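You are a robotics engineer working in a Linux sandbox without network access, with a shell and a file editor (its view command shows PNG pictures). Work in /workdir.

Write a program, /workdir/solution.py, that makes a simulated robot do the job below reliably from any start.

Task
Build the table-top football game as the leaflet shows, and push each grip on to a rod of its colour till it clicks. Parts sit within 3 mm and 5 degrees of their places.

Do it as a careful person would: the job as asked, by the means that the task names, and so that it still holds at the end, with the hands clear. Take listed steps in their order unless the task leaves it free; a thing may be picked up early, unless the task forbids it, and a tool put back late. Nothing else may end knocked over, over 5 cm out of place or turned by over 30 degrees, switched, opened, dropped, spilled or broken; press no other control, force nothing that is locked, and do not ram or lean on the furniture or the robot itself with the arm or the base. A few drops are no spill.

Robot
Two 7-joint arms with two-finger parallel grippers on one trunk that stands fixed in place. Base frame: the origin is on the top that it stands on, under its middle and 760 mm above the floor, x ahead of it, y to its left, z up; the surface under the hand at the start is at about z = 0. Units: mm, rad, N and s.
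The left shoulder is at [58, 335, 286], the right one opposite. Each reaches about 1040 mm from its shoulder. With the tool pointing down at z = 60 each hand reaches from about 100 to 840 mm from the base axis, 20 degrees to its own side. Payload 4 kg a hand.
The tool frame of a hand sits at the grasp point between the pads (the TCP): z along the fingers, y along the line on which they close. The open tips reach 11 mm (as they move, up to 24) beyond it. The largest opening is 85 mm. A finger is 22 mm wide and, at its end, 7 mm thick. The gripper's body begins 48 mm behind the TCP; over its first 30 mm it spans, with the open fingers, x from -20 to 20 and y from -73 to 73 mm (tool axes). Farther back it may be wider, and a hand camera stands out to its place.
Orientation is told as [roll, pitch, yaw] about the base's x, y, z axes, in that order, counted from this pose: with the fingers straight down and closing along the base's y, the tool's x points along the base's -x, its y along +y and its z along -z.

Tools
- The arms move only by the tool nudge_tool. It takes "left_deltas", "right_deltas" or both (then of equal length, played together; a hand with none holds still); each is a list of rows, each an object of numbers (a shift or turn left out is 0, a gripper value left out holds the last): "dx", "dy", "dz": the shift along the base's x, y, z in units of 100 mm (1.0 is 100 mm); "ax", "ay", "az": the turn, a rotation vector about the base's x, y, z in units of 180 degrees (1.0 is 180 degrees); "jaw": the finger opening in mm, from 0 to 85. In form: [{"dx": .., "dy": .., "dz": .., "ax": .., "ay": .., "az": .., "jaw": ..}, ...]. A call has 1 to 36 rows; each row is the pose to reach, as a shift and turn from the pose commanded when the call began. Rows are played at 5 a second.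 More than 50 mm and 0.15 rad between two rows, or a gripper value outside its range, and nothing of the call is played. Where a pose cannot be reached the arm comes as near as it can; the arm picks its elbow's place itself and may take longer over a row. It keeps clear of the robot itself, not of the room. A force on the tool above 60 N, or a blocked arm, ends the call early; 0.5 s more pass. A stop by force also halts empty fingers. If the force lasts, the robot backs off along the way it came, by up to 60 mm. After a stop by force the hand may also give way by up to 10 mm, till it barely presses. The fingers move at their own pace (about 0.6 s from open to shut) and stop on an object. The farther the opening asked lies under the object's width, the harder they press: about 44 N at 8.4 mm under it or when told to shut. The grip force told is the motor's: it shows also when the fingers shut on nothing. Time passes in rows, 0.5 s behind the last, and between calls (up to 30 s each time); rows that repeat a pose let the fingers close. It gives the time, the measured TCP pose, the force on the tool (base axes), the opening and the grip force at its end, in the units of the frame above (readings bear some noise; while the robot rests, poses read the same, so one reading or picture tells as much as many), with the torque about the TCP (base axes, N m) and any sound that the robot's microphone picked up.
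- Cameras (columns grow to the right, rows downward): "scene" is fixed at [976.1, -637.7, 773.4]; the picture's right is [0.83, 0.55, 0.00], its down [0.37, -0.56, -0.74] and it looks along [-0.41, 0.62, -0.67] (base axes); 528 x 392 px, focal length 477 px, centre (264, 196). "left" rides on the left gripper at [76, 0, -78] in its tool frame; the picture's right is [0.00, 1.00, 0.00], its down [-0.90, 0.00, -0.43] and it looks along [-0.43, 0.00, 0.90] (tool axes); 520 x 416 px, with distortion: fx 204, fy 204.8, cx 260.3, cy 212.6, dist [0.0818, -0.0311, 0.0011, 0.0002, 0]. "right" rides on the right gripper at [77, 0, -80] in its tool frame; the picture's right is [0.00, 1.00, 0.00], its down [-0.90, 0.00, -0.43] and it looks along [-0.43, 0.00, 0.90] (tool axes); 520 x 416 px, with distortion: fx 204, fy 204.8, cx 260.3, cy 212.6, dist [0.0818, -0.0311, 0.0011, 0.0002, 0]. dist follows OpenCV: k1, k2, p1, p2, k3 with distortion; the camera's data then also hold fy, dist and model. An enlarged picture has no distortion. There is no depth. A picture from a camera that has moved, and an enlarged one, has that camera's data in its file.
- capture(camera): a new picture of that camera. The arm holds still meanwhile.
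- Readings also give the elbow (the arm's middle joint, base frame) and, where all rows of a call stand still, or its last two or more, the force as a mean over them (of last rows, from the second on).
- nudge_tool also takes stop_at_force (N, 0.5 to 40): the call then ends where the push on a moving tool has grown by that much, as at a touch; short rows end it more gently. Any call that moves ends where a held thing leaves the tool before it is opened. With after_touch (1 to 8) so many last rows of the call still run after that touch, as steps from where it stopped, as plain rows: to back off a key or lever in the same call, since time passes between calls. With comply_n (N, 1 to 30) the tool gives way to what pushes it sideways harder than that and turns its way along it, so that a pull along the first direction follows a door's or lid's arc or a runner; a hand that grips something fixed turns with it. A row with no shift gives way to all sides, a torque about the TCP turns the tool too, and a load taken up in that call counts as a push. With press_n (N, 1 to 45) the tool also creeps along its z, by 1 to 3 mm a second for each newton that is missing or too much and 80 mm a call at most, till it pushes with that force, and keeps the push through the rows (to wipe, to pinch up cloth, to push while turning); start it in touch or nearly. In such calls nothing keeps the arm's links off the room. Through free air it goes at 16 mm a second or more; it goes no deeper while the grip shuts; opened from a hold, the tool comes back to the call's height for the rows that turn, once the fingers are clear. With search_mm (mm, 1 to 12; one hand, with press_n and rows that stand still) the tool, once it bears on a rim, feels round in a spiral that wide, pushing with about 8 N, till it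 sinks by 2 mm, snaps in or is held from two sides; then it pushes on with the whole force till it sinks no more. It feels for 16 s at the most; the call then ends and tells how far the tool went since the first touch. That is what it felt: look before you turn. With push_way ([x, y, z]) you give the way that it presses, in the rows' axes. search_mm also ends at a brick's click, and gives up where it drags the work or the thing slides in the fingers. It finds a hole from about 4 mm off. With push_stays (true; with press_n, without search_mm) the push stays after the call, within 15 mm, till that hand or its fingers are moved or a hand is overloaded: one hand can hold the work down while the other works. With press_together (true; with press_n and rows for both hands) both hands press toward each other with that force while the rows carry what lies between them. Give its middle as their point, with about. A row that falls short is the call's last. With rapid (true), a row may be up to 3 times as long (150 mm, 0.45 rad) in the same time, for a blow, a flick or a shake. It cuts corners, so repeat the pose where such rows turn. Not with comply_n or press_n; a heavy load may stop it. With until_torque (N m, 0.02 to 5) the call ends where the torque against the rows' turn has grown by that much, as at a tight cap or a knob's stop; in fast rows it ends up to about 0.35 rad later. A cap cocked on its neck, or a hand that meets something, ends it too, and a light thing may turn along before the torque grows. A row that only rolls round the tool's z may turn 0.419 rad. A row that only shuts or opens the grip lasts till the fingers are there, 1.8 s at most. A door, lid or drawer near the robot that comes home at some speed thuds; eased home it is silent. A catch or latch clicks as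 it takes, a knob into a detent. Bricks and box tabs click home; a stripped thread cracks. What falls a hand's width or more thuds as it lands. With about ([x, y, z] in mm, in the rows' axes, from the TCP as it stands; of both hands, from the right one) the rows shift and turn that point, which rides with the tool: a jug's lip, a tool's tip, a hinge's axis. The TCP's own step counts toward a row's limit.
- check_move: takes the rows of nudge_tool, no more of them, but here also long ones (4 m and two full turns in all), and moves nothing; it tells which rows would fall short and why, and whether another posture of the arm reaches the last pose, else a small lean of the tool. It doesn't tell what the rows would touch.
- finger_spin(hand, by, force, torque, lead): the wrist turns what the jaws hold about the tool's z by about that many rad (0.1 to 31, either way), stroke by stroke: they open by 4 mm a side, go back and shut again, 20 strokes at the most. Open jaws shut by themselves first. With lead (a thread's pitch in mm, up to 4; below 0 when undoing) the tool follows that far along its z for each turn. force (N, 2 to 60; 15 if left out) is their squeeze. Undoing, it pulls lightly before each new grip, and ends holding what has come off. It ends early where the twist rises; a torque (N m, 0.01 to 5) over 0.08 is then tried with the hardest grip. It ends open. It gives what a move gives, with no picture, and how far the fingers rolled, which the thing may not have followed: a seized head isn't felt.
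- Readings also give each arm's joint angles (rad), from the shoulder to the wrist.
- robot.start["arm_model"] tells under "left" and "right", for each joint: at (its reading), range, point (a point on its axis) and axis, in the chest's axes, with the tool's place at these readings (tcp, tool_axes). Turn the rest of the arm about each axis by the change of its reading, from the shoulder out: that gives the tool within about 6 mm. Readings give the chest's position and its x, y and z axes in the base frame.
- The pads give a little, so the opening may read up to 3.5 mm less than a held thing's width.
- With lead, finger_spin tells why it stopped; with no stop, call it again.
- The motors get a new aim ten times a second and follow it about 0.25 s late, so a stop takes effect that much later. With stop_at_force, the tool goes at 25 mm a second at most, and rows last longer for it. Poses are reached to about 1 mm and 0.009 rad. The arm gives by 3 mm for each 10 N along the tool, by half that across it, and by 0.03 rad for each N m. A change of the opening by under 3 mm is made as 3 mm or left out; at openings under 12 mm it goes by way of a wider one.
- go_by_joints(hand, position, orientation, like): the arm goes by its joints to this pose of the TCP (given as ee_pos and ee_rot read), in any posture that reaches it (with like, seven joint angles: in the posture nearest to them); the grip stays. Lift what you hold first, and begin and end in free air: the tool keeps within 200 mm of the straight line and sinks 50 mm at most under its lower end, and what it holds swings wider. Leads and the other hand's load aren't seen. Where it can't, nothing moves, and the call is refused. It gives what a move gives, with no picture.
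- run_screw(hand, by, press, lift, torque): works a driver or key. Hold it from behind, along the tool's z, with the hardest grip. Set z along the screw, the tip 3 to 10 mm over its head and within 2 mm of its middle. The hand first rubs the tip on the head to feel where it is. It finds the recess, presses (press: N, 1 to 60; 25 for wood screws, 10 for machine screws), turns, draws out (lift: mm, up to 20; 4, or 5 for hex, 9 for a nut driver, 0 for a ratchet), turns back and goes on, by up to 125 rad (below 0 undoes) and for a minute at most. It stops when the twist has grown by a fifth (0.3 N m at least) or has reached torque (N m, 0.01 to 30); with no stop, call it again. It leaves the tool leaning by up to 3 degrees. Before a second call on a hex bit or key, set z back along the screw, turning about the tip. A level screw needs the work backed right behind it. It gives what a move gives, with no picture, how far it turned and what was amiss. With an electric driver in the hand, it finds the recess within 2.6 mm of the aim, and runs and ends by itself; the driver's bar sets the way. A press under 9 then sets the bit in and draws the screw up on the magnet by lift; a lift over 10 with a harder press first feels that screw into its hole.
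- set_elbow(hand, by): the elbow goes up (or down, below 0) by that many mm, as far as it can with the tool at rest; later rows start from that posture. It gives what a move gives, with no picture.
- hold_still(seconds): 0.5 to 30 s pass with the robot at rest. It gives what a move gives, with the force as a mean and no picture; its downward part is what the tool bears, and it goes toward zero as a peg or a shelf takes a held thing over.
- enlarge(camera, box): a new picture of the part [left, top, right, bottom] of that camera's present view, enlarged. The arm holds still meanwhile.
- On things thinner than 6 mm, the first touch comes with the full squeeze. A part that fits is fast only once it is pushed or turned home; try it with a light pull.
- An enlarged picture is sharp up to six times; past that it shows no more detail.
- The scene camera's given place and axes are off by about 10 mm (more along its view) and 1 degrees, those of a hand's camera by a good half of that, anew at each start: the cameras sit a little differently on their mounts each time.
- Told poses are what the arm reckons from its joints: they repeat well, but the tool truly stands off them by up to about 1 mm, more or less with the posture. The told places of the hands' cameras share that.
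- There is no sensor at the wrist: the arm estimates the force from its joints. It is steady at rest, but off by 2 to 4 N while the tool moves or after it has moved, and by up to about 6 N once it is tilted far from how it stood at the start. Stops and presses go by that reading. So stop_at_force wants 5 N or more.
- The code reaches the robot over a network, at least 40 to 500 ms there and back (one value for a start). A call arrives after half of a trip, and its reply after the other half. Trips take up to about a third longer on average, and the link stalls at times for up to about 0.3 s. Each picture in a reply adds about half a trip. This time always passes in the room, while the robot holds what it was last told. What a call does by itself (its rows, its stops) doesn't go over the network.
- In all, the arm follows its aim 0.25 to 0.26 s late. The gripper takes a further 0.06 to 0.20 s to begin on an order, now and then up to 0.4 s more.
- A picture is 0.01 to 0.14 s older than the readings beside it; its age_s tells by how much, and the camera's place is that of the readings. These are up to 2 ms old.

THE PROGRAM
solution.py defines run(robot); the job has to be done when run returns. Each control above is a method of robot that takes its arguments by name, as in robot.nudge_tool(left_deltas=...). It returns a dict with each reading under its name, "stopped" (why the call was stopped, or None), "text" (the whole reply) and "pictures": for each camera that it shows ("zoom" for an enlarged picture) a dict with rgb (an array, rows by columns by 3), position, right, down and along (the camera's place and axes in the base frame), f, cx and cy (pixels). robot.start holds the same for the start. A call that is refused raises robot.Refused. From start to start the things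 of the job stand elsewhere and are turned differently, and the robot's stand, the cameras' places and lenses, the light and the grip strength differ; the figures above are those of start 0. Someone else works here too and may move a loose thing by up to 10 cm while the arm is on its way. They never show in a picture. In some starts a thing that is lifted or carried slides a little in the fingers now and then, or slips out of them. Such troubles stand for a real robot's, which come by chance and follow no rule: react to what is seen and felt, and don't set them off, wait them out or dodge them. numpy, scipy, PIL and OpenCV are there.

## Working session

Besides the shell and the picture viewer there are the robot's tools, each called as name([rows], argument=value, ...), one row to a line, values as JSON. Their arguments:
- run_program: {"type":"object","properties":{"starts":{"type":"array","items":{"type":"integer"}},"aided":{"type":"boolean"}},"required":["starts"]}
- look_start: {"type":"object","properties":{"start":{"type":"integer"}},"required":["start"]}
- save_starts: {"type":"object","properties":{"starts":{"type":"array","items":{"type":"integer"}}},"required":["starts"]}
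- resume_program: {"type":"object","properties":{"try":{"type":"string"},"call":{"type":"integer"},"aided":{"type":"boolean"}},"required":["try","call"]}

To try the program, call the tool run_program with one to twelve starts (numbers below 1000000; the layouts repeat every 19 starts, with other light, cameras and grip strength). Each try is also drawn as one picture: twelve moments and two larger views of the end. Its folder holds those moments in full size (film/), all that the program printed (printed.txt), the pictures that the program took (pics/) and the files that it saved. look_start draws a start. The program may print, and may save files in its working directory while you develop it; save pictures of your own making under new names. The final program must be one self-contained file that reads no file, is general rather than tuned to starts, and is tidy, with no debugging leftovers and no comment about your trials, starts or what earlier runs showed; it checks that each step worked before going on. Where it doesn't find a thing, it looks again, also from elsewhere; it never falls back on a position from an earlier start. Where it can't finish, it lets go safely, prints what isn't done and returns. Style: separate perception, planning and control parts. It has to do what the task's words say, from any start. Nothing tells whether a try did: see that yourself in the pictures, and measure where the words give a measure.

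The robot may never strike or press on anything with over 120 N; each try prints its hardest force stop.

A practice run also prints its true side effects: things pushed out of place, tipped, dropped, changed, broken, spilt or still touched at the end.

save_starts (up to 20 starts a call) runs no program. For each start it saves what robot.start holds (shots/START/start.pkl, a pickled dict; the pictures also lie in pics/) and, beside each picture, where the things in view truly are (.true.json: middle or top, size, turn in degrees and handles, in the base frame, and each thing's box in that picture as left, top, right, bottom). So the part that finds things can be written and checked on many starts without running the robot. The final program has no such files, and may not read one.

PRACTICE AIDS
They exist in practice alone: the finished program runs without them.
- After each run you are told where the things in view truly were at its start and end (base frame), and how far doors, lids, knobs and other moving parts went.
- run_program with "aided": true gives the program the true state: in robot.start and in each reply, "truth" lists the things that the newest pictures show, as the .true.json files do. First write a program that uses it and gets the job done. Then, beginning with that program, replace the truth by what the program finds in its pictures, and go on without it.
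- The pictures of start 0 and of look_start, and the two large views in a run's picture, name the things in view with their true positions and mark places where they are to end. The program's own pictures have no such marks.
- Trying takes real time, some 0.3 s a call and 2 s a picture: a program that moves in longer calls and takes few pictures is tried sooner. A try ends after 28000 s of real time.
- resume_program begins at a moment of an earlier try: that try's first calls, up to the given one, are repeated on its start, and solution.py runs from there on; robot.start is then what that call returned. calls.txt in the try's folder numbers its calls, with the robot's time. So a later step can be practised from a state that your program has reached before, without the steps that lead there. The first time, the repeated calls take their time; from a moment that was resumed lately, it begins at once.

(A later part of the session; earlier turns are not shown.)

```bash
cd /workdir; cat src/h_planner.py
```

```text
# ---- Postures and ways -----------------------------------------------------------------

Station = namedtuple("Station", "tool posture")
Load = namedtuple("Load", "thing held width origin")  # a thing in the fingers: its pose in the tool's axes, and where it lay
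STAND_OFF = shift(z=-95)  # from a grasp to the place from which the hand looks at it
RELEASE = 8.0  # how far the fingers open to let a thing go
TIGHT = -1.5  # the room at which the fingers have used up a thing's margin
AMPLE = 4.0  # the clearance with which a thing that is lifted is sure to pass another


def hover_height(kind):
    """How far above its seat a part is brought before it is set down."""
    return 60 if kind is GOAL else 70 if kind in RODS else 45


class Planner:
    """Finds postures, viewpoints and ways that the arms can reach and that touch nothing."""

    def __init__(self, start, table):
        self.arms = {side: Arm(start["arm_model"][side], start) for side in SIDES}
        self.stands = [Thing(STAND, shift(*arm.points[0, :2])) for arm in self.arms.values()]
        self.stands += [Thing(STAND, shift(z=z)) for z in (0, 350, 700)]
        self.table, self.random = table, np.random.default_rng(0)
        self.ceiling = 0.0  # while the table is not known, the hands stay above this height

    def reach(self, side, groups):
        """For groups of tool poses: a posture for each pose, and a cost that is infinite out of reach."""
        groups = np.asarray(groups)
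        arm, (count, size) = self.arms[side], groups.shape[:2]
        costs, postures = np.full(count, np.inf), np.zeros((count, size, 7))
        wrists = groups[..., :3, :3] @ arm.wrist + groups[..., :3, 3]
        near = (np.linalg.norm(wrists - arm.shoulder, axis=-1) < arm.LENGTH).all(1) & (groups[:, 0, 2, 2] < -0.34)
        for rank, swivel in enumerate(arm.SWIVELS if near.any() else ()):
            found, usable = (value.reshape(near.sum(), size, -1) for value in arm.solve(groups[near].reshape(-1, 4, 4), swivel))
            cost = 0.15 * rank + 3 * np.maximum(0.25 - arm.slack(found).min(1), 0)
            cost[~usable.all((1, 2)) | (np.ptp(found, axis=1).max(1) > 1.5)] = np.inf
            better = cost < costs[near]
            rows = np.flatnonzero(near)[better]
            costs[rows], postures[rows] = cost[better], found[better]
        lean = np.degrees(np.arccos(np.clip(-groups[:, 0, 2, 2], -1, 1)))
        return postures, costs + lean / 60 + (lean / 35) ** 2

    def station(self, side, tool):
        postures, costs = self.reach(side, [[tool]])
        if not np.isfinite(costs[0]):
            raise Trouble(f"the {side} hand cannot reach {tool[:3, 3].round()}")
        return Station(tool, postures[0, 0])

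    def gaps(self, side, tools, postures, opening, ignore=(), load=None, other=None):
        """For each pose, the least room that is left round the arm, the hand and its load."""
        tools, (centres, radii) = np.asarray(tools), hand_spheres(opening)
        things = self.table.besides(*ignore, load and load.thing)
        if load is not None:
            points = apply(load.held, np.vstack([box.edge_points(8) for box in load.thing.kind.boxes]))
            centres, radii = np.vstack([points, centres]), np.r_[np.zeros(len(points)), radii]
        hand, (links, link_radii) = spread(tools, centres), self.arms[side].spheres(postures)
        room = np.minimum(room_left(hand, radii, things + self.stands), 20 * room_left(links, link_radii + 2, things))
        room = np.min([room, (hand[..., 2] - radii).min(1) - self.ceiling - 1.2,
                       self.room_beside_table(hand, radii), self.room_beside_table(links, link_radii)], 0)
        return room if other is None else np.minimum(room, self.gaps_to_other(side, tools, postures, other))

    def room_beside_table(self, centres, radii):
        """For each row of spheres, how far they keep from the space beside the table, where the back of a chair may be."""
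        if self.table.outline is None:
            return np.full(len(centres), np.inf)
        return (np.maximum(130 - beyond(self.table.outline, centres[..., :2]), centres[..., 2] - 150) - radii).min(1)

    def gaps_to_other(self, side, tools, postures, other):
        """For each pose, the room that is left to the other arm at its station."""
        def body(arm, poses, bends):
            bulk, (links, radii) = np.vstack([hand_bulk(FULLY_OPEN), (0, 0, -20, 42)]), arm.spheres(bends)
            return np.concatenate([links, spread(poses, bulk[:, :3])], 1), np.r_[radii, bulk[:, 3]]

        own, radii = body(self.arms[side], tools, postures)
        theirs, _ = body(self.arms[opposite(side)], other.tool[None], other.posture[None])
        return (np.linalg.norm(own[:, :, None] - theirs[0], axis=-1) - radii[:, None] - radii).min((1, 2)) - 8

    def swing(self, side, start, goal, other):
        """Hops of the joints that take an empty hand straight between two stations; None unless it has ample room."""
        postures = np.linspace(start.posture, goal.posture, 25)
        tools = self.arms[side].forward(postures)[2]
        if self.gaps(side, tools, postures, FULLY_OPEN, other=other).min() < 40:
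            return None
        for stride in (24, 12, 8, 6, 4):  # the robot would bend a hop that strays far from its chord
            chords = np.column_stack([np.interp(range(25), range(0, 25, stride), column) for column in tools[::stride, :3, 3].T])
            if np.linalg.norm(tools[:, :3, 3] - chords, axis=1).max() < 50:
                break
        return list(map(Station, tools[stride:-1:stride], postures[stride:-1:stride])) + [goal]

    def route(self, side, start, goal, opening, load=None, other=None):
        """Stations along a low way with ample room between two stations, or else the widest narrow one; None if there is none."""
        arm, ends = self.arms[side], np.array([start.tool[:3, 3], goal.tool[:3, 3]])
        first, narrow = arm.solve(start.tool[None], start.posture[2])[0][0], []
        for height, slant in itertools.product((0, 130, 170, 220, 280, 340, 400, 460), (0.0, 0.3)):
            shares = np.array([0, slant, 1 - slant, 1])
            marks = ends[0] + shares[:, None] * (ends[1] - ends[0])
            marks[1:3, 2] = np.maximum(marks[1:3, 2], height)
            effort = np.maximum(np.linalg.norm(np.diff(marks, axis=0), axis=1) / 14, np.diff(shares) * np.abs(goal.posture - first).max() / 0.06)
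            steps = np.concatenate([leg + np.arange(n) / n for leg, n in enumerate(np.ceil(effort).astype(int)) if n] + [[3]])
            blend = first + np.interp(steps, range(4), shares)[:, None] * (goal.posture - first)
            tools = arm.forward(blend)[2]
            tools[:, :3, 3] = np.column_stack([np.interp(steps, range(4), column) for column in marks.T])
            tools[0], tools[-1] = start.tool, goal.tool
            postures = arm.solve(tools, blend[:, 2])[0]
            misses = np.linalg.norm(arm.forward(postures)[2][:, :3, 3] - tools[:, :3, 3], axis=1)
            slack = arm.slack(postures)
            if misses.max() > 3 or slack.min() < min(slack[0], 0) - 0.08 or np.abs(np.diff(postures, axis=0)).max(initial=0) > 0.4:
                continue
            room = self.gaps(side, tools, postures, opening, load=load, other=other)
            wanted = room_wanted(tools, ends, room[[0, -1]])
            if np.all(room >= wanted - 3):
                return list(map(Station, tools, postures))
            if np.all(room >= np.minimum(wanted, 10) - 3):
                narrow.append(((wanted - room).max(), list(map(Station, tools, postures))))
        return min(narrow, key=lambda entry: entry[0])[1] if narrow else None

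    def swing_within(self, side, start, goal, opening, other):
        """For an empty hand: stations to follow, hops across as much of the way as may be, and stations to end with; else None."""
        hops = self.swing(side, start, goal, other)
        if hops:
            return [], hops, []
        way = self.route(side, start, goal, opening, other=other)
        ends = [int(share * (len(way) - 1)) for share in (0, 0.1, 0.2, 0.35)] if way else []
        for first, cut in sorted(itertools.product(ends, ends), key=sum):
            hops = self.swing(side, way[first], way[-1 - cut], other)
            if hops:
                return way[1:first + 1], hops, way[len(way) - cut:]
        return None

    def detour(self, side, start, goal, opening, load, other):
        """Short hops of the joints round all that is in the way, where trees of such hops from both ends meet; None if they do not."""
        arm, ends, random = self.arms[side], np.array([start.posture, goal.posture]), self.random
        tools = arm.forward(ends)[2]
        places, room = tools[:, :3, 3], self.gaps(side, tools, ends, opening, load=load, other=other)

        def grow(tree, aim):
            branch = min(tree, key=lambda branch: np.linalg.norm(branch[-1] - aim))
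            for posture in np.linspace(branch[-1], aim, int(np.abs(aim - branch[-1]).max() / 0.25) + 2)[1:]:
                postures = np.linspace(branch[-1], posture, 10)
                poses = arm.forward(postures)[2]
                if np.any(self.gaps(side, poses, postures, opening, load=load, other=other) < room_wanted(poses, places, room) - 3):
                    break
                branch = branch + [posture]
                tree.append(branch)
            return branch

        trees, aim = ([[start.posture]], [[goal.posture]]), goal.posture
        for attempt in range(400):
            meeting = grow(trees[attempt % 2], aim)[-1]
            if np.allclose(grow(trees[1 - attempt % 2], meeting)[-1], meeting):
                outward, homeward = (min(tree, key=lambda branch: np.linalg.norm(branch[-1] - meeting)) for tree in trees)
                postures = np.array(outward[:-1] + homeward[::-1])
                return list(map(Station, arm.forward(postures)[2], postures))[1:-1] + [goal]
            aim = np.clip(random.normal(ends[0] + random.random() * (ends[1] - ends[0]), 0.4), arm.low, arm.high)
        return None

    def clearance(self, thing, shifts):
        """How close a thing would come to the parts that it nears on a way out, given by its shifts from where it lies."""
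        others = [other for other in self.table.besides(thing) if other.kind not in (CASE, HOLDER)]
        points = np.vstack([box.edge_points(5) for box in boxes_of(others)])
        points = points[thing.kind.hull.placed(thing.pose).distance(points) < np.linalg.norm(shifts, axis=1).max() + 5]
        distances = np.min([box.distance(points - shifts[:, None]) for box in thing.boxes()], 0)
        return distances[distances < distances[0] - 1.5].min(initial=AMPLE)

    def is_covered(self, thing):
        """Whether a thing might catch on another if it were lifted straight up."""
        return self.clearance(thing, np.linspace(0 * Z, 100 * Z, 40)) < AMPLE

    def way_up(self, side, tool, posture, thing, width):
        """Tool poses that lift a thing from a grasp: straight up, or first out from under what covers it; None if it is caught."""
        lift, axis = hover_height(thing.kind) * Z, thing.pose[:3, 0]
        if not self.is_covered(thing):
            return [moved(tool, lift)]
        load, ways = Load(thing, inverse(tool) @ thing.pose, width, thing.pose), [(self.clearance(thing, np.linspace(0 * Z, 100 * Z, 40)), [])]
        headings = np.vstack([axis, -axis, np.pad(ring(1, 12), ((0, 0), (0, 1)))])
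        for distance, rise, way in itertools.product((10, 20, 40, 70, 110), (2 * Z, 0 * Z, 20 * Z), headings):
            shifts = np.linspace(rise, rise + distance * way, 12)
            tools = [moved(tool, offset) for offset in np.vstack([0 * Z, shifts, shifts[-1] + lift])]
            room = self.gaps(side, tools, np.tile(posture, (len(tools), 1)), round(width), load=load)
            if room.min() > min(room[0], 0) - 0.8:
                clearance = self.clearance(thing, np.vstack([np.linspace(0 * Z, rise, 8), shifts, np.linspace(shifts[-1], shifts[-1] + 100 * Z, 40)]))
                ways.append((clearance, tools[1:-1]))
                if clearance == AMPLE:
                    break
        clearance, tools = max(ways, key=lambda way: way[0])
        return tools + [moved(([tool] + tools)[-1], lift)] if clearance > TIGHT else None

    def viewpoint(self, side, target, height, posture, aside=(0, 0), unlike=()):
        """A station from which the hand's camera sees a point from as nearly above as may be, or from so far aside.

        With other tool poses in unlike, it is one that sees the point quite otherwise than they do."""
        places = [(0, 0, 0)] + list(itertools.product((0.3, 0.55, 0.8, 1.1), range(0, 360, 45), (0.0, 0.5, 1.0)))
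        cameras = np.array([shift(*target) @ turn(Z, way) @ shift(-slope * height, 0, height)
                            @ turn(Y, 180 - facing * np.degrees(np.arctan(slope))) for slope, way, facing in places])
        tools = (cameras[:, None] @ [turn(Z, spin) @ inverse(CAMERA_MOUNT) for spin in range(0, 360, 30)]).reshape(-1, 4, 4)

        def sights(poses):
            return spread(np.linalg.inv(poses @ CAMERA_MOUNT), np.array([target]))[:, 0]

        across, down = (sights(tools)[:, :2] / sights(tools)[:, 2:]).T
        tools = tools[(np.abs(across) < 0.6) & (down > -0.5) & (down < 0.1)]
        postures, costs = self.reach(side, tools[:, None])
        astray = np.linalg.norm((tools @ CAMERA_MOUNT if np.any(aside) else tools)[:, :2, 3] - target[:2] - aside, axis=1)
        costs = 0.4 * costs + astray / (70 if np.any(aside) else 150) + 0.3 * np.abs(postures[:, 0] - posture).max(1)
        if len(unlike):
            turned = np.linalg.norm(tools[:, None, :3, :3] - np.array(unlike)[:, :3, :3], axis=(2, 3))
            shifted = np.linalg.norm(sights(tools)[:, None] - sights(np.array(unlike)), axis=2)
            costs -= (2 * turned + np.minimum(shifted, 250) / 70).min(1)
        else:
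            costs += np.linalg.norm(sights(tools)[:, :2], axis=1) / 150
        for index in cheapest(costs):
            if self.gaps(side, tools[index][None], postures[index], FULLY_OPEN)[0] > 25:
                return Station(tools[index], postures[index, 0])
        raise Trouble(f"the {side} hand has no view of {np.round(target)}")

    def sight_of_pitch(self, tool, opening, load):
        """How firmly the lines that a hand's camera would see from a pose fix the pose of the case."""
        camera, points = tool @ CAMERA_MOUNT, apply(self.table.case.pose, CASE.marks)
        boxes = hand_boxes(tool, opening) + boxes_of(self.table.besides(load and load.thing))
        boxes += Thing(load.thing.kind, tool @ load.held).boxes() if load else []
        local, normals = apply(inverse(camera), points), np.cross(Z, CASE.ways)
        shown = (np.abs(local[:, :2]) < local[:, 2:] * (1.1, 0.88)).all(1) & ~blocked(camera[:3, 3], points, boxes, 4)
        slopes = np.c_[normals[:, :2], np.cross(CASE.marks, normals)[:, 2] / 100] * unit(camera[:3, 3] - points)[:, 2:]
        return np.linalg.eigvalsh(slopes[shown].T @ slopes[shown])[0]

    def peek(self, side, tool, opening, load):
        """A station at or near a pose, turned like it, from which the camera sees the pitch well."""
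        steps = (0, -40, 40, -80, 80, -130, 130)
        offsets = corners(steps, steps, (0, 45, 90)) @ self.table.case.pose[:3, :3].T
        tools = np.array([moved(tool, offset) for offset in offsets])
        postures, costs = self.reach(side, np.stack([tools, np.broadcast_to(tool, tools.shape)], 1))
        for index in np.flatnonzero(np.isfinite(costs)):
            sight = self.sight_of_pitch(tools[index], opening, load)
            costs[index] += np.linalg.norm(offsets[index]) / 100 + 6 / (sight + 0.3)
        for index in cheapest(costs):
            if self.gaps(side, tools[index][None], postures[index, :1], opening, load=load)[0] > (15 if index else TIGHT):
                return Station(tools[index], postures[index, 0])
        raise Trouble(f"the {side} hand has no view of the pitch")

    def room_at(self, side, tools, postures, opening, ignore=()):
        """The least room that the hand has on straight ways from the first of the poses to each of the others."""
        room = self.gaps(side, tools[:1], postures[:1], opening, ignore)[0]
        if room < TIGHT:
            return room
        ways = list(itertools.product(range(1, len(tools)), (0.06, 0.15, 0.3, 0.6, 1.0)))
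        path = [between(tools[0], tools[end], share) for end, share in ways]
        bends = np.array([postures[0] + (postures[end] - postures[0]) * share for end, share in ways])
        return min(room, self.gaps(side, path, bends, opening, ignore).min())

    def rest(self, side):
        """Where an idle hand waits."""
        way = 70 if side == "left" else -70
        return self.station(side, shift(*self.arms[side].shoulder[:2], 380) @ turn(Z, way) @ shift(460) @ turn(Z, 180 - 1.3 * way) @ TOOL_DOWN)


def opposite(side):
    return SIDES[1 - SIDES.index(side)]


def cheapest(costs):
    return np.argsort(costs)[:np.isfinite(costs).sum()]


def room_wanted(tools, ends, room_at_ends):
    """The room that a way should leave at each of its poses: ample, but near its ends no more than there is."""
    gone = np.linalg.norm(tools[:, None, :3, 3] - ends, axis=2)
    return np.minimum((np.minimum(room_at_ends, 10) + 0.3 * np.maximum(gone - 15, 0)).min(1), 22)


def room_left(centres, radii, things):
    """For each row of spheres, how far the nearest one stays outside the margins of the things."""
    room, radii = np.full(centres.shape[:2], 60.0), np.broadcast_to(radii, centres.shape[:2])
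    for thing in things:
        near = thing.kind.hull.placed(thing.pose).distance(centres) - radii < 40
        for box in thing.boxes() if near.any() else ():
            room[near] = np.minimum(room[near], box.distance(centres[near]) - radii[near] - thing.kind.margin)
    return room.min(1)
```

```bash
cd /workdir; cat src/h_tchooser.py; cat devlib.py; cat dev_rec.py; cat ed.py; cat chk.py; cat show.sh
```

```text
# ---- Hands, grasps and places ----------------------------------------------------------

Carry = namedtuple("Carry", "cost side thing grasp goal brace", defaults=[None])  # brace: the other hand's grasp


class Chooser:
    """Chooses which hand takes which thing, how, and where to."""

    AWKWARD = 2.8  # the cost from which on it pays to set a thing down elsewhere first

    def __init__(self, planner):
        self.planner, self.table = planner, planner.table

    def stations_at(self, side, kind, places, grasps, run_up=None):
        """For each place and grasp: the tool in the grasp, backed off and on its way in, with the postures and the cost."""
        tools, lift = (np.asarray(places)[:, None] @ [grasp.tool for grasp in grasps]).reshape(-1, 4, 4), hover_height(kind) * Z
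        offsets = [lift] if run_up is None else [run_up, run_up + lift]
        tools = np.stack([tools, tools @ STAND_OFF] + [moved(tools, offset) for offset in offsets], 1)
        postures, costs = self.planner.reach(side, tools)
        return [value.reshape(len(places), len(grasps), *value.shape[1:]) for value in (tools, postures, costs)]

    def holds(self, side, thing, grasps):
        """The grasps by which a hand can take a thing where it lies, each with its cost and the arm's postures."""
        (tools,), (postures,), (costs,) = self.stations_at(side, thing.kind, [thing.pose], grasps)
        covered = thing.base is None and self.planner.is_covered(thing)
        for index in np.flatnonzero(np.isfinite(costs)):
            grasp, options = grasps[index], []
            for spare, risk in SPARES.items():
                room = self.planner.room_at(side, tools[index], postures[index], round(grasp.width + spare), [thing])
                if room > TIGHT:
                    options.append((risk + 0.8 * max(0.5 - room, 0), spare))
                if not TIGHT - 5 < room < 0.5:
                    break
            if options:
                cost, spare = min(options)
                yield grasp._replace(opening=grasp.width + spare, cost=grasp.cost + cost + 0.6 * costs[index] + self.AWKWARD * covered), postures[index]

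    def hold_on(self, thing):
        """The hand and the grasp by which it is easiest to take hold of a thing."""
        holds = [(side, grasp) for side in SIDES for grasp, _ in self.holds(side, thing, GRASPS[thing.kind])]
        if not holds:
            raise Trouble(f"no hand can get at the {thing.kind.name}")
        return min(holds, key=lambda hold: hold[1].cost)

    def carries(self, things, goals, grasps, run_up=None, least_room=0.0):
        """Ways to take one of some things and set it into one of some poses, the easiest first."""
        options = []
        for thing, side in itertools.product(things, SIDES):
            holds = list(self.holds(side, thing, grasps))
            if holds:
                usable, starts = zip(*holds)
                tools, postures, costs = self.stations_at(side, thing.kind, goals, usable, run_up)
                costs += [grasp.cost for grasp in usable] + 0.15 * np.abs(postures[:, :, 0] - np.array(starts)[:, 0]).max(-1)
                options += [(Carry(costs[n, g], side, thing, usable[g], goals[n]), tools[n, g], postures[n, g])
                            for n, g in np.argwhere(np.isfinite(costs))]
        for carry, tools, postures in sorted(options, key=lambda option: option[0].cost):
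            if self.planner.room_at(carry.side, tools, postures, round(carry.grasp.width + RELEASE), [carry.thing]) > least_room:
                yield carry

    def braced(self, carries, rod):
        """Those carries of a grip during which the other hand can hold the rod's short end."""
        holds = {}
        for carry in itertools.islice(carries, 200):
            side = opposite(carry.side)
            if side not in holds:
                holds[side] = sorted(self.holds(side, rod, TAIL_GRASPS), key=lambda hold: hold[0].cost)
            if holds[side]:
                grasps, postures = zip(*holds[side])
                tools, postures, home = rod.pose @ [grasp.tool for grasp in grasps], np.array(postures), carry.goal @ carry.grasp.tool
                pushers = [self.planner.station(carry.side, moved(home, back * rod.pose[:3, 0])) for back in (0, RUN_UP)]
                room = np.minimum(self.planner.gaps_to_other(side, tools, postures[:, 0], pushers[0]),
                                  self.planner.gaps_to_other(side, tools @ STAND_OFF, postures[:, 1], pushers[1]))
                costs = [grasp.cost for grasp in grasps] + np.maximum(30 - room, 0) / 30 + np.where(room > 5, 0, np.inf)
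                if np.isfinite(costs.min()):
                    yield carry._replace(cost=carry.cost + costs.min(), brace=grasps[costs.argmin()])

    def has_route(self, carry, rod=None):
        """Whether there is a clear way for a carry, and for the hand that holds the rod meanwhile."""
        planner, (side, thing, grasp), other = self.planner, carry[1:4], opposite(carry.side)
        ends = [planner.station(side, moved(where @ grasp.tool, (0, 0, hover_height(thing.kind)))) for where in (thing.pose, carry.goal)]
        if not planner.route(side, *ends, round(grasp.width), Load(thing, inverse(grasp.tool), grasp.width, thing.pose), planner.rest(other)):
            return False
        return rod is None or planner.route(other, planner.rest(other), planner.station(other, rod.pose @ carry.brace.tool @ STAND_OFF),
                                            FULLY_OPEN, other=planner.station(side, moved(carry.goal @ grasp.tool, RUN_UP * rod.pose[:3, 0])))

    def with_route(self, carries, rod=None):
        """The first of some carries for which there is a clear way; None if there is none."""
        return next((carry for carry in itertools.islice(carries, 8) if self.has_route(carry, rod)), None)

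    def fitting(self, things, goal, rod=None):
        """The best carry that fits one of some things; a grip goes on to a rod. None if there is none."""
        kind = things[0].kind
        if kind in RODS and things[0].is_astray():  # held by its shaft; once it is let go, its men swing down
            return self.with_route(self.carries(things, [goal @ turn(X, roll) for roll in range(-120, 121, 15)], ALL_ROUND[kind]))
        carries = self.carries(things, equal_poses(kind, goal), GRASPS[kind], rod and RUN_UP * rod.pose[:3, 0])
        if rod is not None:
            carries = sorted(itertools.islice(self.braced(carries, rod), 30), key=lambda carry: carry.cost)
        return self.with_route(carries, rod)

    def relay(self, things, is_good):
        """A carry that sets one of some things down at a free place that a test finds good; None if there is none."""
        for thing in things:
            for spot in itertools.islice(self.free_places(thing), 24):
                places = [spot @ attitude for attitude in RESTS[thing.kind][0][:1 + (thing.kind in RODS)]]
                carry = self.with_route(self.carries([thing], places, shifting_grasps(thing.kind)))
                stand_in = Thing(thing.kind, carry.goal if carry else spot)
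                with self.table.supposing(self.table.besides(thing) + [stand_in]):
                    if carry and is_good(stand_in):
                        return carry
        return None

    def layings(self, thing, attitudes):
        """Carries with a clear way that lay a thing on the table in one of some attitudes, each in another pose."""
        places, done = [spot @ attitude for spot in itertools.islice(self.free_places(thing), 16) for attitude in attitudes], []
        carries = itertools.islice(self.carries([thing], places, ALL_ROUND[thing.kind], least_room=TIGHT), 300)
        for carry in itertools.islice((carry for carry in carries if not any(carry.goal is place for place in done)), 16):
            if self.has_route(carry):
                done.append(carry.goal)
                yield carry

    def righting(self, thing):
        """A carry that lays a thing on the table in as good an attitude as one move allows; a goal so that the next can better that."""
        groups, makeshift = RESTS[thing.kind], None
        for rank, attitudes in enumerate(groups):
            for carry in self.layings(thing, attitudes):
                stand_in, makeshift = Thing(thing.kind, carry.goal), makeshift or carry
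                with self.table.supposing(self.table.besides(thing) + [stand_in]):
                    if rank == 0 or thing.kind is not GOAL or any(self.layings(stand_in, groups[rank - 1])):
                        return carry
        if makeshift is None:
            raise Trouble(f"no hand can get the {thing.kind.name} from where it lies")
        return makeshift

    def towards(self, things, goal, rod=None):
        """The next carry that brings one of some things to a goal: straight there, or to a handier place first."""
        if not things:
            raise Trouble("the part is not to be found")

        def is_handier(thing):
            onward = self.fitting([thing], goal, rod)
            return onward and (direct is None or onward.cost < direct.cost - 0.8)

        direct = self.fitting(things, goal, rod)
        if direct and (direct.cost < self.AWKWARD or direct.thing.kind in RODS):
            return direct
        return self.relay(things, is_handier) or direct or self.righting(things[0])

    def stays_in_reach(self, thing):
        """Whether a hand will get at a thing when its turn has come."""
        fixtures = [other for other in self.table.things if other.kind in (CASE, LEAFLET, HOLDER)]
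        with self.table.supposing(fixtures + self.fitted_before(thing.kind)):
            holds = itertools.chain(*(self.holds(side, thing, shifting_grasps(thing.kind)) for side in SIDES))
            return any(grasp.cost < self.AWKWARD for grasp, _ in holds)

    def fitted_before(self, kind):
        """The parts that may be in the case by the time that one of this kind is due."""
        seats = itertools.takewhile(lambda seat: seat.kind is not kind, SEATS)
        parts = [Thing(seat.kind, self.table.case.pose @ seat.pose) for seat in seats]
        return parts + [Thing(kind, part.pose @ GRIP_ON_ROD) for part in parts if kind in GRIPS and part.kind in RODS]

    def free_places(self, thing):
        """Frames on the table top that have room for a thing, the handiest first."""
        kind, case = thing.kind, self.table.case
        spots = level_grid(*WORKSPACE, 0, 25.0).reshape(-1, 3)
        spots = spots[beyond(self.table.outline, spots[:, :2]) < 0]
        tools = np.array([[shift(*spot[:2], 20) @ turn(Z, 180) @ TOOL_DOWN] for spot in spots])
        effort = sum(np.minimum(self.planner.reach(side, tools)[1], 1.5) for side in SIDES)
        effort += np.linalg.norm(spots - thing.pose[:3, 3], axis=1) / 600
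        places = np.array([shift(*spot) @ turn(Z, heading(case.pose[:3, 0]) + angle) for spot in spots for angle in range(0, 360, 90)])
        hull = kind.hull.placed(RESTS[kind][0][0])
        rims = spread(places, hull.edge_points(25))
        others = self.table.besides(thing) + self.fitted_before(RED_GRIP) + self.planner.stands
        room = np.min([other.kind.hull.placed(other.pose).distance(rims).min(1) for other in others], 0)
        on_top = beyond(self.table.outline, rims[..., :2]).max(1) < 15
        tried = []
        for index in cheapest(effort.repeat(4) - np.minimum(room, 70) / 50 + np.where((room > 25) & on_top, 0, np.inf)):
            if all(max(apart(places[index], other)) > 60 for other in tried):
                tried.append(places[index])
                yield places[index]


import glob,pickle,time,json,sys
for f in sorted(glob.glob('/workdir/src/[a-z]_*.py')): exec(compile(open(f).read(),f,'exec'))
exec(open('/workdir/devtruth.py').read())
np.set_printoptions(precision=2,suppress=True,linewidth=220)
def rec(n,s='*'): return pickle.load(open(glob.glob(f'/workdir/runs/{int(n):03d}_start{s}/rec.pkl')[0],'rb'))
def unpack(p): return {**p,'rgb':cv2.imdecode(np.frombuffer(p['rgb'],np.uint8),1)}
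def pic(R,k): return unpack(next(iter(R['log'][k-1][2]['pictures'].values())))
def gains_of(R,side):
    if ('g',side) not in R: R['g',side]=np.median([View(pic(R,k)).gains for k,m in R['meta'].items() if isinstance(k,int) and m['tag']=='calibrate' and m['side']==side],0)
    return R['g',side]
def view_of(R,k,corr=None):
    m=R['meta'].get(k,{}); c=corr if corr is not None else m.get('correction'); v=View(pic(R,k),np.eye(4) if c is None else c,gains_of(R,m['side']) if 'side' in m and m.get('tag')!='calibrate' else None)
    if 'side' in m: v.tool=v.told@inverse(CAMERA_MOUNT); v.hidden=v.cover([b.corners() for b in hand_boxes(v.tool,m['opening'])],0.5)
    return v
def canvas(R,k,s=1): return cv2.resize(pic(R,k)['rgb'][:,:,::-1],None,fx=s,fy=s,interpolation=cv2.INTER_CUBIC)
def dots(im,v,pts,col,s=1,r=0):
    for p in v.project(pts)[0]:
        if np.abs(p).max()<5000: cv2.circle(im,tuple(int(round(x)) for x in (p+0.5)*s-0.5),r,col,-1)
def sheet(ims,cols,name='a'):
    h=max(i.shape[0] for i in ims); w=max(i.shape[1] for i in ims)
    ims=[cv2.copyMakeBorder(i,0,h-i.shape[0],0,w-i.shape[1],0) for i in ims]
    while len(ims)%cols: ims.append(np.zeros_like(ims[0]))
    cv2.imwrite(f'/workdir/v/{name}.png',np.vstack([np.hstack(ims[i:i+cols]) for i in range(0,len(ims),cols)]))
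KINDS = {k.name: k for k in (CASE,STAND) + tuple(STOCK)}
def terr(kind, p, truth):
    c = [(t, truth_pose(t)[1]) for t in truth if truth_pose(t)[0] is kind]
    if not c: return '(?)'
    e, t = min(c, key=lambda t: np.linalg.norm(t[1][:3, 3] - p[:3, 3])); d = inverse(t) @ p; a = heading(d[:3, 0])
    if kind in STRIPS + (HOLDER,): a = (a + 90) % 180 - 90
    return '(%.1f %.1f %.1f|%.1f%s)' % (*d[:3, 3], a, '' if e['tilt'] in (0, 90) else ' tilt %s' % e['tilt'])
def stocks(R):
    for k,m in R['meta'].items():
        if isinstance(k,tuple) and k[0]=='stock':
            yield k[1],[view_of(R,c) for c in m['calls']],[Thing(KINDS[n],p,base=(None if n in ('leaflet','rod holder') or 'wanted' not in m and not b else 1)) for (n,p),b in zip(m['known'],m.get('based',[1]*99))],m.get('least',0.45),[t for c in m['calls'] for t in R['log'][c-1][2].get('truth',[])]
def refit(R,f,**k):
    a=dict(views=[view_of(R,c) for c in f.get('calls',[f['call']])],kind=KINDS[f['kind']],start=f['start'],leeway=Leeway(*f['leeway']),cover=[Box(*b) for b in f['cover']],reaches=f['reaches']); a.update(k); return fit(**a)
def overlay(R,call,kind,where,cover=(),s=1.5):
    v=view_of(R,call); im=canvas(R,call,s); G=outline_samples(v,kind,where)
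    if len(kind.marks): G.append((*line_samples(v,kind,where),'line'))
    for p,n,c in G:
        if len(p):
            o,q=measure_offsets(v,p,n,c,0.6); o[q==0]=np.nan; hid=(v.read(v.hidden,v.project(p)[0],1.0)>0.1)|blocked(v.eye,p,cover)
            dots(im,v,p[~hid&np.isfinite(o)],(0,255,0),s,1); dots(im,v,p[~hid&~np.isfinite(o)],(255,0,255),s,1); dots(im,v,p[hid],(128,128,128),s,0)
    cv2.putText(im,str(call),(5,20),0,0.7,(0,255,255),2); return im
def state(a):
    """a Builder (present code) in the state that replay.py saved"""
    import os,subprocess,types
    f='v/state_%s.pkl'%a.replace(':','_')
    if not os.path.exists(f): subprocess.run([sys.executable,'replay.py',a])
    S=pickle.load(open(f,'rb')); B=Builder(types.SimpleNamespace(start=S['start'])); T=B.table; B.crew.link.readings={**B.crew.link.readings,**S['readings']}
    T.things=[Thing(KINDS[n],p) for n,p,_ in S['things']]; T.outline=None if S['outline'] is None else S['outline'].reshape(-1,2); T.case=next((t for t in T.things if t.kind is CASE),None)
    for t,(_,_,b) in zip(T.things,S['things']): t.base=None if b is None else T.things[b]
    for s,h in S['hands'].items():
        H=B.crew.hands[s]; H.tool,H.correction=h['tool'],h['correction']; H.load=h['load'] and Load(T.things[h['load'][0]],*h['load'][1:])
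    return B
def why_route(P,side,start,goal,opening,load=None,other=None):
    g0=P.gaps
    def gaps(side,tools,postures,opening,ignore=(),load=None,other=None):
        r=g0(side,tools,postures,opening,ignore,load,other); print('  room',r.round().astype(int)[:60], 'other', P.gaps_to_other(side,np.asarray(tools),postures,other).min() if other else '', 'zmax',np.asarray(tools)[:,2,3].max().round()); return r
    P.gaps=gaps; r=P.route(side,start,goal,opening,load,other); del P.gaps; print('route',r is not None)
def strays(R):
    return {k[1]:([view_of(R,c) for c in m['calls']],KINDS[m['kind']],[Thing(KINDS[n],p) for n,p in m['known']],m['spot'],m) for k,m in R['meta'].items() if isinstance(k,tuple) and k[0]=='stray'}

def stray_state(n,s,k,base=None):
    """a Builder whose table is as it was at a stray search, with the stray in it"""
    import types
    R=rec(n,s); V,kind,known,spot,m=strays(R)[k]; B=Builder(types.SimpleNamespace(start=R['start'])); T=B.table
    T.things=[t for t in known if t.kind is not STAND]; T.case=T.things[0]
    for t in T.things:
        if t.kind in PARTS and is_seated(t.kind,inverse(T.case.pose)@t.pose): t.base=T.case
    T.outline=cv2.convexHull(np.vstack([Thing(*truth_pose(t)).points() for c in range(1,60) if not isinstance(R['log'][c][2],str) for t in R['log'][c][2].get('truth',[]) if truth_pose(t)[0]]+[t.points() for t in B.planner.stands])[:,:2].astype(np.float32))[:,0]
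    t=Thing(kind,face_up(kind,m['pose'])); T.things.append(t); return B,t


# ---- development only: recording ----
import pickle as _pickle, traceback as _tb, sys as _sys, time as _time
np.set_printoptions(precision=2, suppress=True, linewidth=220)
KINDS = {k.name: k for k in (CASE,) + tuple(STOCK)}
import builtins as _bi
_LOG = []; QUIET = ('best_fit', 'attempt', 'refined')
def print(*a):
    line = ' '.join(str(x) for x in a); _LOG.append(line)
    if line.startswith(('While', 'Not done', 'The game', 'Traceback', 'calls', 'FINAL')) or 'lower False' in line or 'press False' in line or 'REFUSED nudge' in line: _bi.print(line[:1500] if 'Traceback' in line else line[:90])
class Recorder:
    def __init__(s, robot):
        s._r = robot; s.start = robot.start; s.Refused = robot.Refused; s.log = []; s.meta = {}; s.fits = []; s.seen = {}; s.note(robot.start)
    def note(s, reply):
        if reply.get('truth'):
            s.newest = reply['truth']
            for t in s.newest: s.seen[t['name'], tuple(t['centre'])] = t
    newest = []
    def __getattr__(s, name):
        def call(**kw):
            try: reply = getattr(s._r, name)(**kw)
            except s.Refused as e:
                s.log.append((name, kw, str(e))); print('   [%d] REFUSED' % len(s.log), name, str(e)[:150]); raise
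            slim = dict(reply)
            if name in ('enlarge', 'capture'):
                slim['pictures'] = {k: {**p, 'rgb': cv2.imencode('.png', np.ascontiguousarray(p['rgb']))[1].tobytes()} for k, p in slim['pictures'].items()}
            else: slim.pop('pictures', None)
            s.log.append((name, kw, slim)); s.note(reply)
            extra = [l for l in reply['text'].split('\n') if l.strip() and not l.startswith(('time', 'left_', 'right_', 'chest', 'truth', 'Pic', 'pic', 'stops so far', 'left joints allow', 'right joints allow'))]
            if reply['stopped'] or (extra and name not in ('enlarge', 'capture', 'set_elbow')): print('   [%d %s]' % (len(s.log), name), reply['stopped'], '|', ' / '.join(extra)[:200])
            return reply
        return call
    def save(s):
        if not hasattr(s._r, 'replaying') or s._r.replaying is not True: _pickle.dump(dict(start=s.start, log=s.log, meta=s.meta, fits=s.fits), open('rec.pkl', 'wb')); open('log.txt', 'w').write('\n'.join(_LOG) + '\n')
def terr(kind, p, truth=None):
    c = [(t, truth_pose(t)[1]) for t in (REC.newest if truth is None else truth) if truth_pose(t)[0] is kind]
    if not c: return '(?)'
    e, t = min(c, key=lambda t: np.linalg.norm(t[1][:3, 3] - p[:3, 3])); d = inverse(t) @ p; a = heading(d[:3, 0])
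    if kind in STRIPS + (HOLDER,): a = (a + 90) % 180 - 90
    return '(%.1f %.1f %.1f|%.1f%s)' % (*d[:3, 3], a, '' if e['tilt'] in (0, 90) else ' tilt %s' % e['tilt'])
def _hooks():
    global fit, solve_mount, take_stock, fit_in_fingers, find_stray, stray_spots
    fit0, look0, mount0, stock0, insist0, take0, lower0, press0 = fit, Hand.look, solve_mount, take_stock, Builder.steps, Builder.take, Builder.lower, Crew.press_home
    fs0, ss0 = find_stray, stray_spots
    fif0 = fit_in_fingers
    def fit_in_fingers(view, kind, start, pads):
        f = fif0(view, kind, start, pads)
        REC.fits.append(dict(call=view.call, who='check_load', kind=kind.name, start=start, pads=pads, leeway=tuple(in_fingers(pads)), cover=[], reaches=(2, 1, 0.6, 0.5), pose=f.pose, support=f.support, seen=f.seen))
        print('  %3d %-12s %-16s s%.2f v%.2f d%s err%s' % (view.call, 'check_load', kind.name, f.support, f.seen, (to_vector(inverse(start) @ f.pose) * [1, 1, 1, 57.3, 57.3, 57.3]).round(1), terr(kind, f.pose)))
        return f
    def fit(views, kind, start, leeway, cover=(), reaches=(5, 3, 1.5, 0.8, 0.6)):
        view = views[0]; f = fit0(views, kind, start, leeway, cover, reaches); fr = _sys._getframe(1)
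        while fr.f_code.co_name.startswith('<'): fr = fr.f_back
        who = fr.f_code.co_name
        if who not in QUIET:
            REC.fits.append(dict(call=getattr(view, 'call', 0), calls=[getattr(v, 'call', 0) for v in views], who=who, kind=kind.name, start=start, leeway=tuple(leeway), cover=[tuple(b) for b in cover], reaches=reaches, pose=f.pose, support=f.support, seen=f.seen))
            if who != 'calibrate' or f.support < 0.9: print('  %3d %-12s %-16s s%.2f v%.2f d%s err%s' % (getattr(view, 'call', 0), who, kind.name, f.support, f.seen, (to_vector(inverse(start) @ f.pose) * [1, 1, 1, 57.3, 57.3, 57.3]).round(1), terr(kind, f.pose)))
        return f
    def look(h, *a, **k):
        v = look0(h, *a, **k); v.call = len(REC.log); fr = _sys._getframe(1)
        REC.meta[v.call] = dict(tag=fr.f_code.co_name, side=h.side, opening=h.opening(), correction=h.correction); return v
    def solve_mount(v, f):
        r = mount0(v, f); print('  mount', to_vector(r[0]) * [1, 1, 1, 1e3, 1e3, 1e3], 'miss %.1f' % r[2], terr(CASE, r[1])); return r
    def take_stock(views, known, least):
        L = stock0(views, known, least); T = [t for v in views for t in REC.log[v.call - 1][2].get('truth', [])]
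        REC.meta['stock', len(REC.log)] = dict(calls=[v.call for v in views], known=[(t.kind.name, t.pose) for t in known], based=[t.base is not None for t in known], least=least)
        print('  stock', ' '.join(t.kind.name.replace(' ', '')[:7] + terr(t.kind, t.pose, T) for t in L)); return L
    def insist(b):
        def wrap(name, step):
            def go():
                n = len(REC.log); _LOG.append('== %s call %d t %.0f' % (name, n, b.crew.link.readings['time'])); step()
                if len(REC.log) == n: _LOG.pop()
            return name, go
        return [wrap(*s) for s in insist0(b)]
    def find_stray(views, kind, known, expected):
        spot = expected[:3, 3]; t0 = _time.process_time(); f = fs0(views, kind, known, expected); T = [t for v in views for t in REC.log[v.call - 1][2].get('truth', [])]
        REC.meta['stray', len(REC.log)] = dict(calls=[v.call for v in views], known=[(t.kind.name, t.pose) for t in known], kind=kind.name, spot=spot, expected=expected, pose=f and f.pose)
        print('   [%d] stray' % len(REC.log), kind.name, 'views', len(views), f and 's%.2f at %s up %s' % (f.support, f.pose[:3, 3].round(), f.pose[2, :3]), 'true', sorted({(*t['centre'], t['tilt']) for t in T if t['name'] == kind.name}, key=lambda c: np.linalg.norm(c[:3] - spot))[:1], '%.0fs' % (_time.process_time() - t0)); return f
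    def stray_spots(views, kind, known, area):
        S = ss0(views, kind, known, area); REC.meta['spots', len(REC.log), kind.name] = dict(calls=[v.call for v in views], known=[(t.kind.name, t.pose) for t in known], kind=kind.name, area=area)
        print('  %d spots' % len(REC.log), kind.name, [s.round() for s in S]); return S
    def take(b, choose):
        h, c = take0(b, choose); print('  took', h.side, 'cost %.1f lean %.0f open +%.0f width %.1f' % (c.cost, np.degrees(np.arccos(min(1, -h.tool[2, 2]))), c.grasp.opening - c.grasp.width, h.read('width')), 'to', c.goal[:3, 3].round()); return h, c
    def lower(b, h, goal, *a):
        aim = goal @ inverse(h.load.held); r = lower0(b, h, goal, *a); print('  lower', r, (h.sensed() - aim)[:3, 3], h.read('ft_force')); return r
    def press(c, p, h, way, limit):
        n = len(REC.log); r = press0(c, p, h, way, limit)
        print('  press', r, ' '.join('%.0f' % (-np.dot(x[2][p.side + '_ft_force'], way)) for x in REC.log[n:])); return r
    Hand.look, Builder.steps, Builder.take, Builder.lower, Crew.press_home = look, insist, take, lower, press
_hooks(); _run0 = run
def run(robot):
    global REC
    REC = Recorder(robot); t0 = _time.process_time()
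    try: _run0(REC)
    except Exception: print(_tb.format_exc()[-1500:])
    print('calls', len(REC.log), 'cpu %.0f' % (_time.process_time() - t0))
    REC.save()
def sub(p,a,b):
    p=p if '.' in p else __import__('glob').glob('/workdir/src/%s*.py'%p)[0]
    s=open(p).read(); assert s.count(a)==1,(p,s.count(a),a); open(p,'w').write(s.replace(a,b))
def cut(p,a,z,b):
    p=p if '.' in p else __import__('glob').glob('/workdir/src/%s*.py'%p)[0]
    s=open(p).read(); i=s.index(a); j=s.index(z,i) if z else len(s); open(p,'w').write(s[:i]+b+s[j:])
"""summary of the troubles and the worst moments of a dev run"""
import glob,sys,re
for d in sorted(glob.glob('runs/%03d_*'%int(sys.argv[1]))):
    L=open(d+'/log.txt').read().split('\n')
    print(d[5:],L[-2],'| leans',[int(m.group(1)) for l in L for m in [re.search(r'took.*lean (\d+)',l)] if m and int(m.group(1))>30],'| takes',sum('took' in l for l in L))
    for l in L:
        if l.startswith('While') or 'REFUSED' in l or 'False' in l or ('stopped' in l and 'as much as was asked' not in l): print('    ',l[:150])
#!/bin/bash
# show.sh RUN START FROM TO : log lines between calls
awk -v a=$3 -v b=$4 '{n=-1; if (match($0,/^ +\[?[0-9]+[] ]/)) {s=substr($0,RSTART,RLENGTH); gsub(/[^0-9]/,"",s); n=s+0; cur=n} if (cur>=a && cur<=b) print}' runs/$(printf %03d $1)_start$2/log.txt | grep -v "^  stock\|stops so far: [0-9]*$" | sed 's/  */ /g' | cut -c1-${5:-170}
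```

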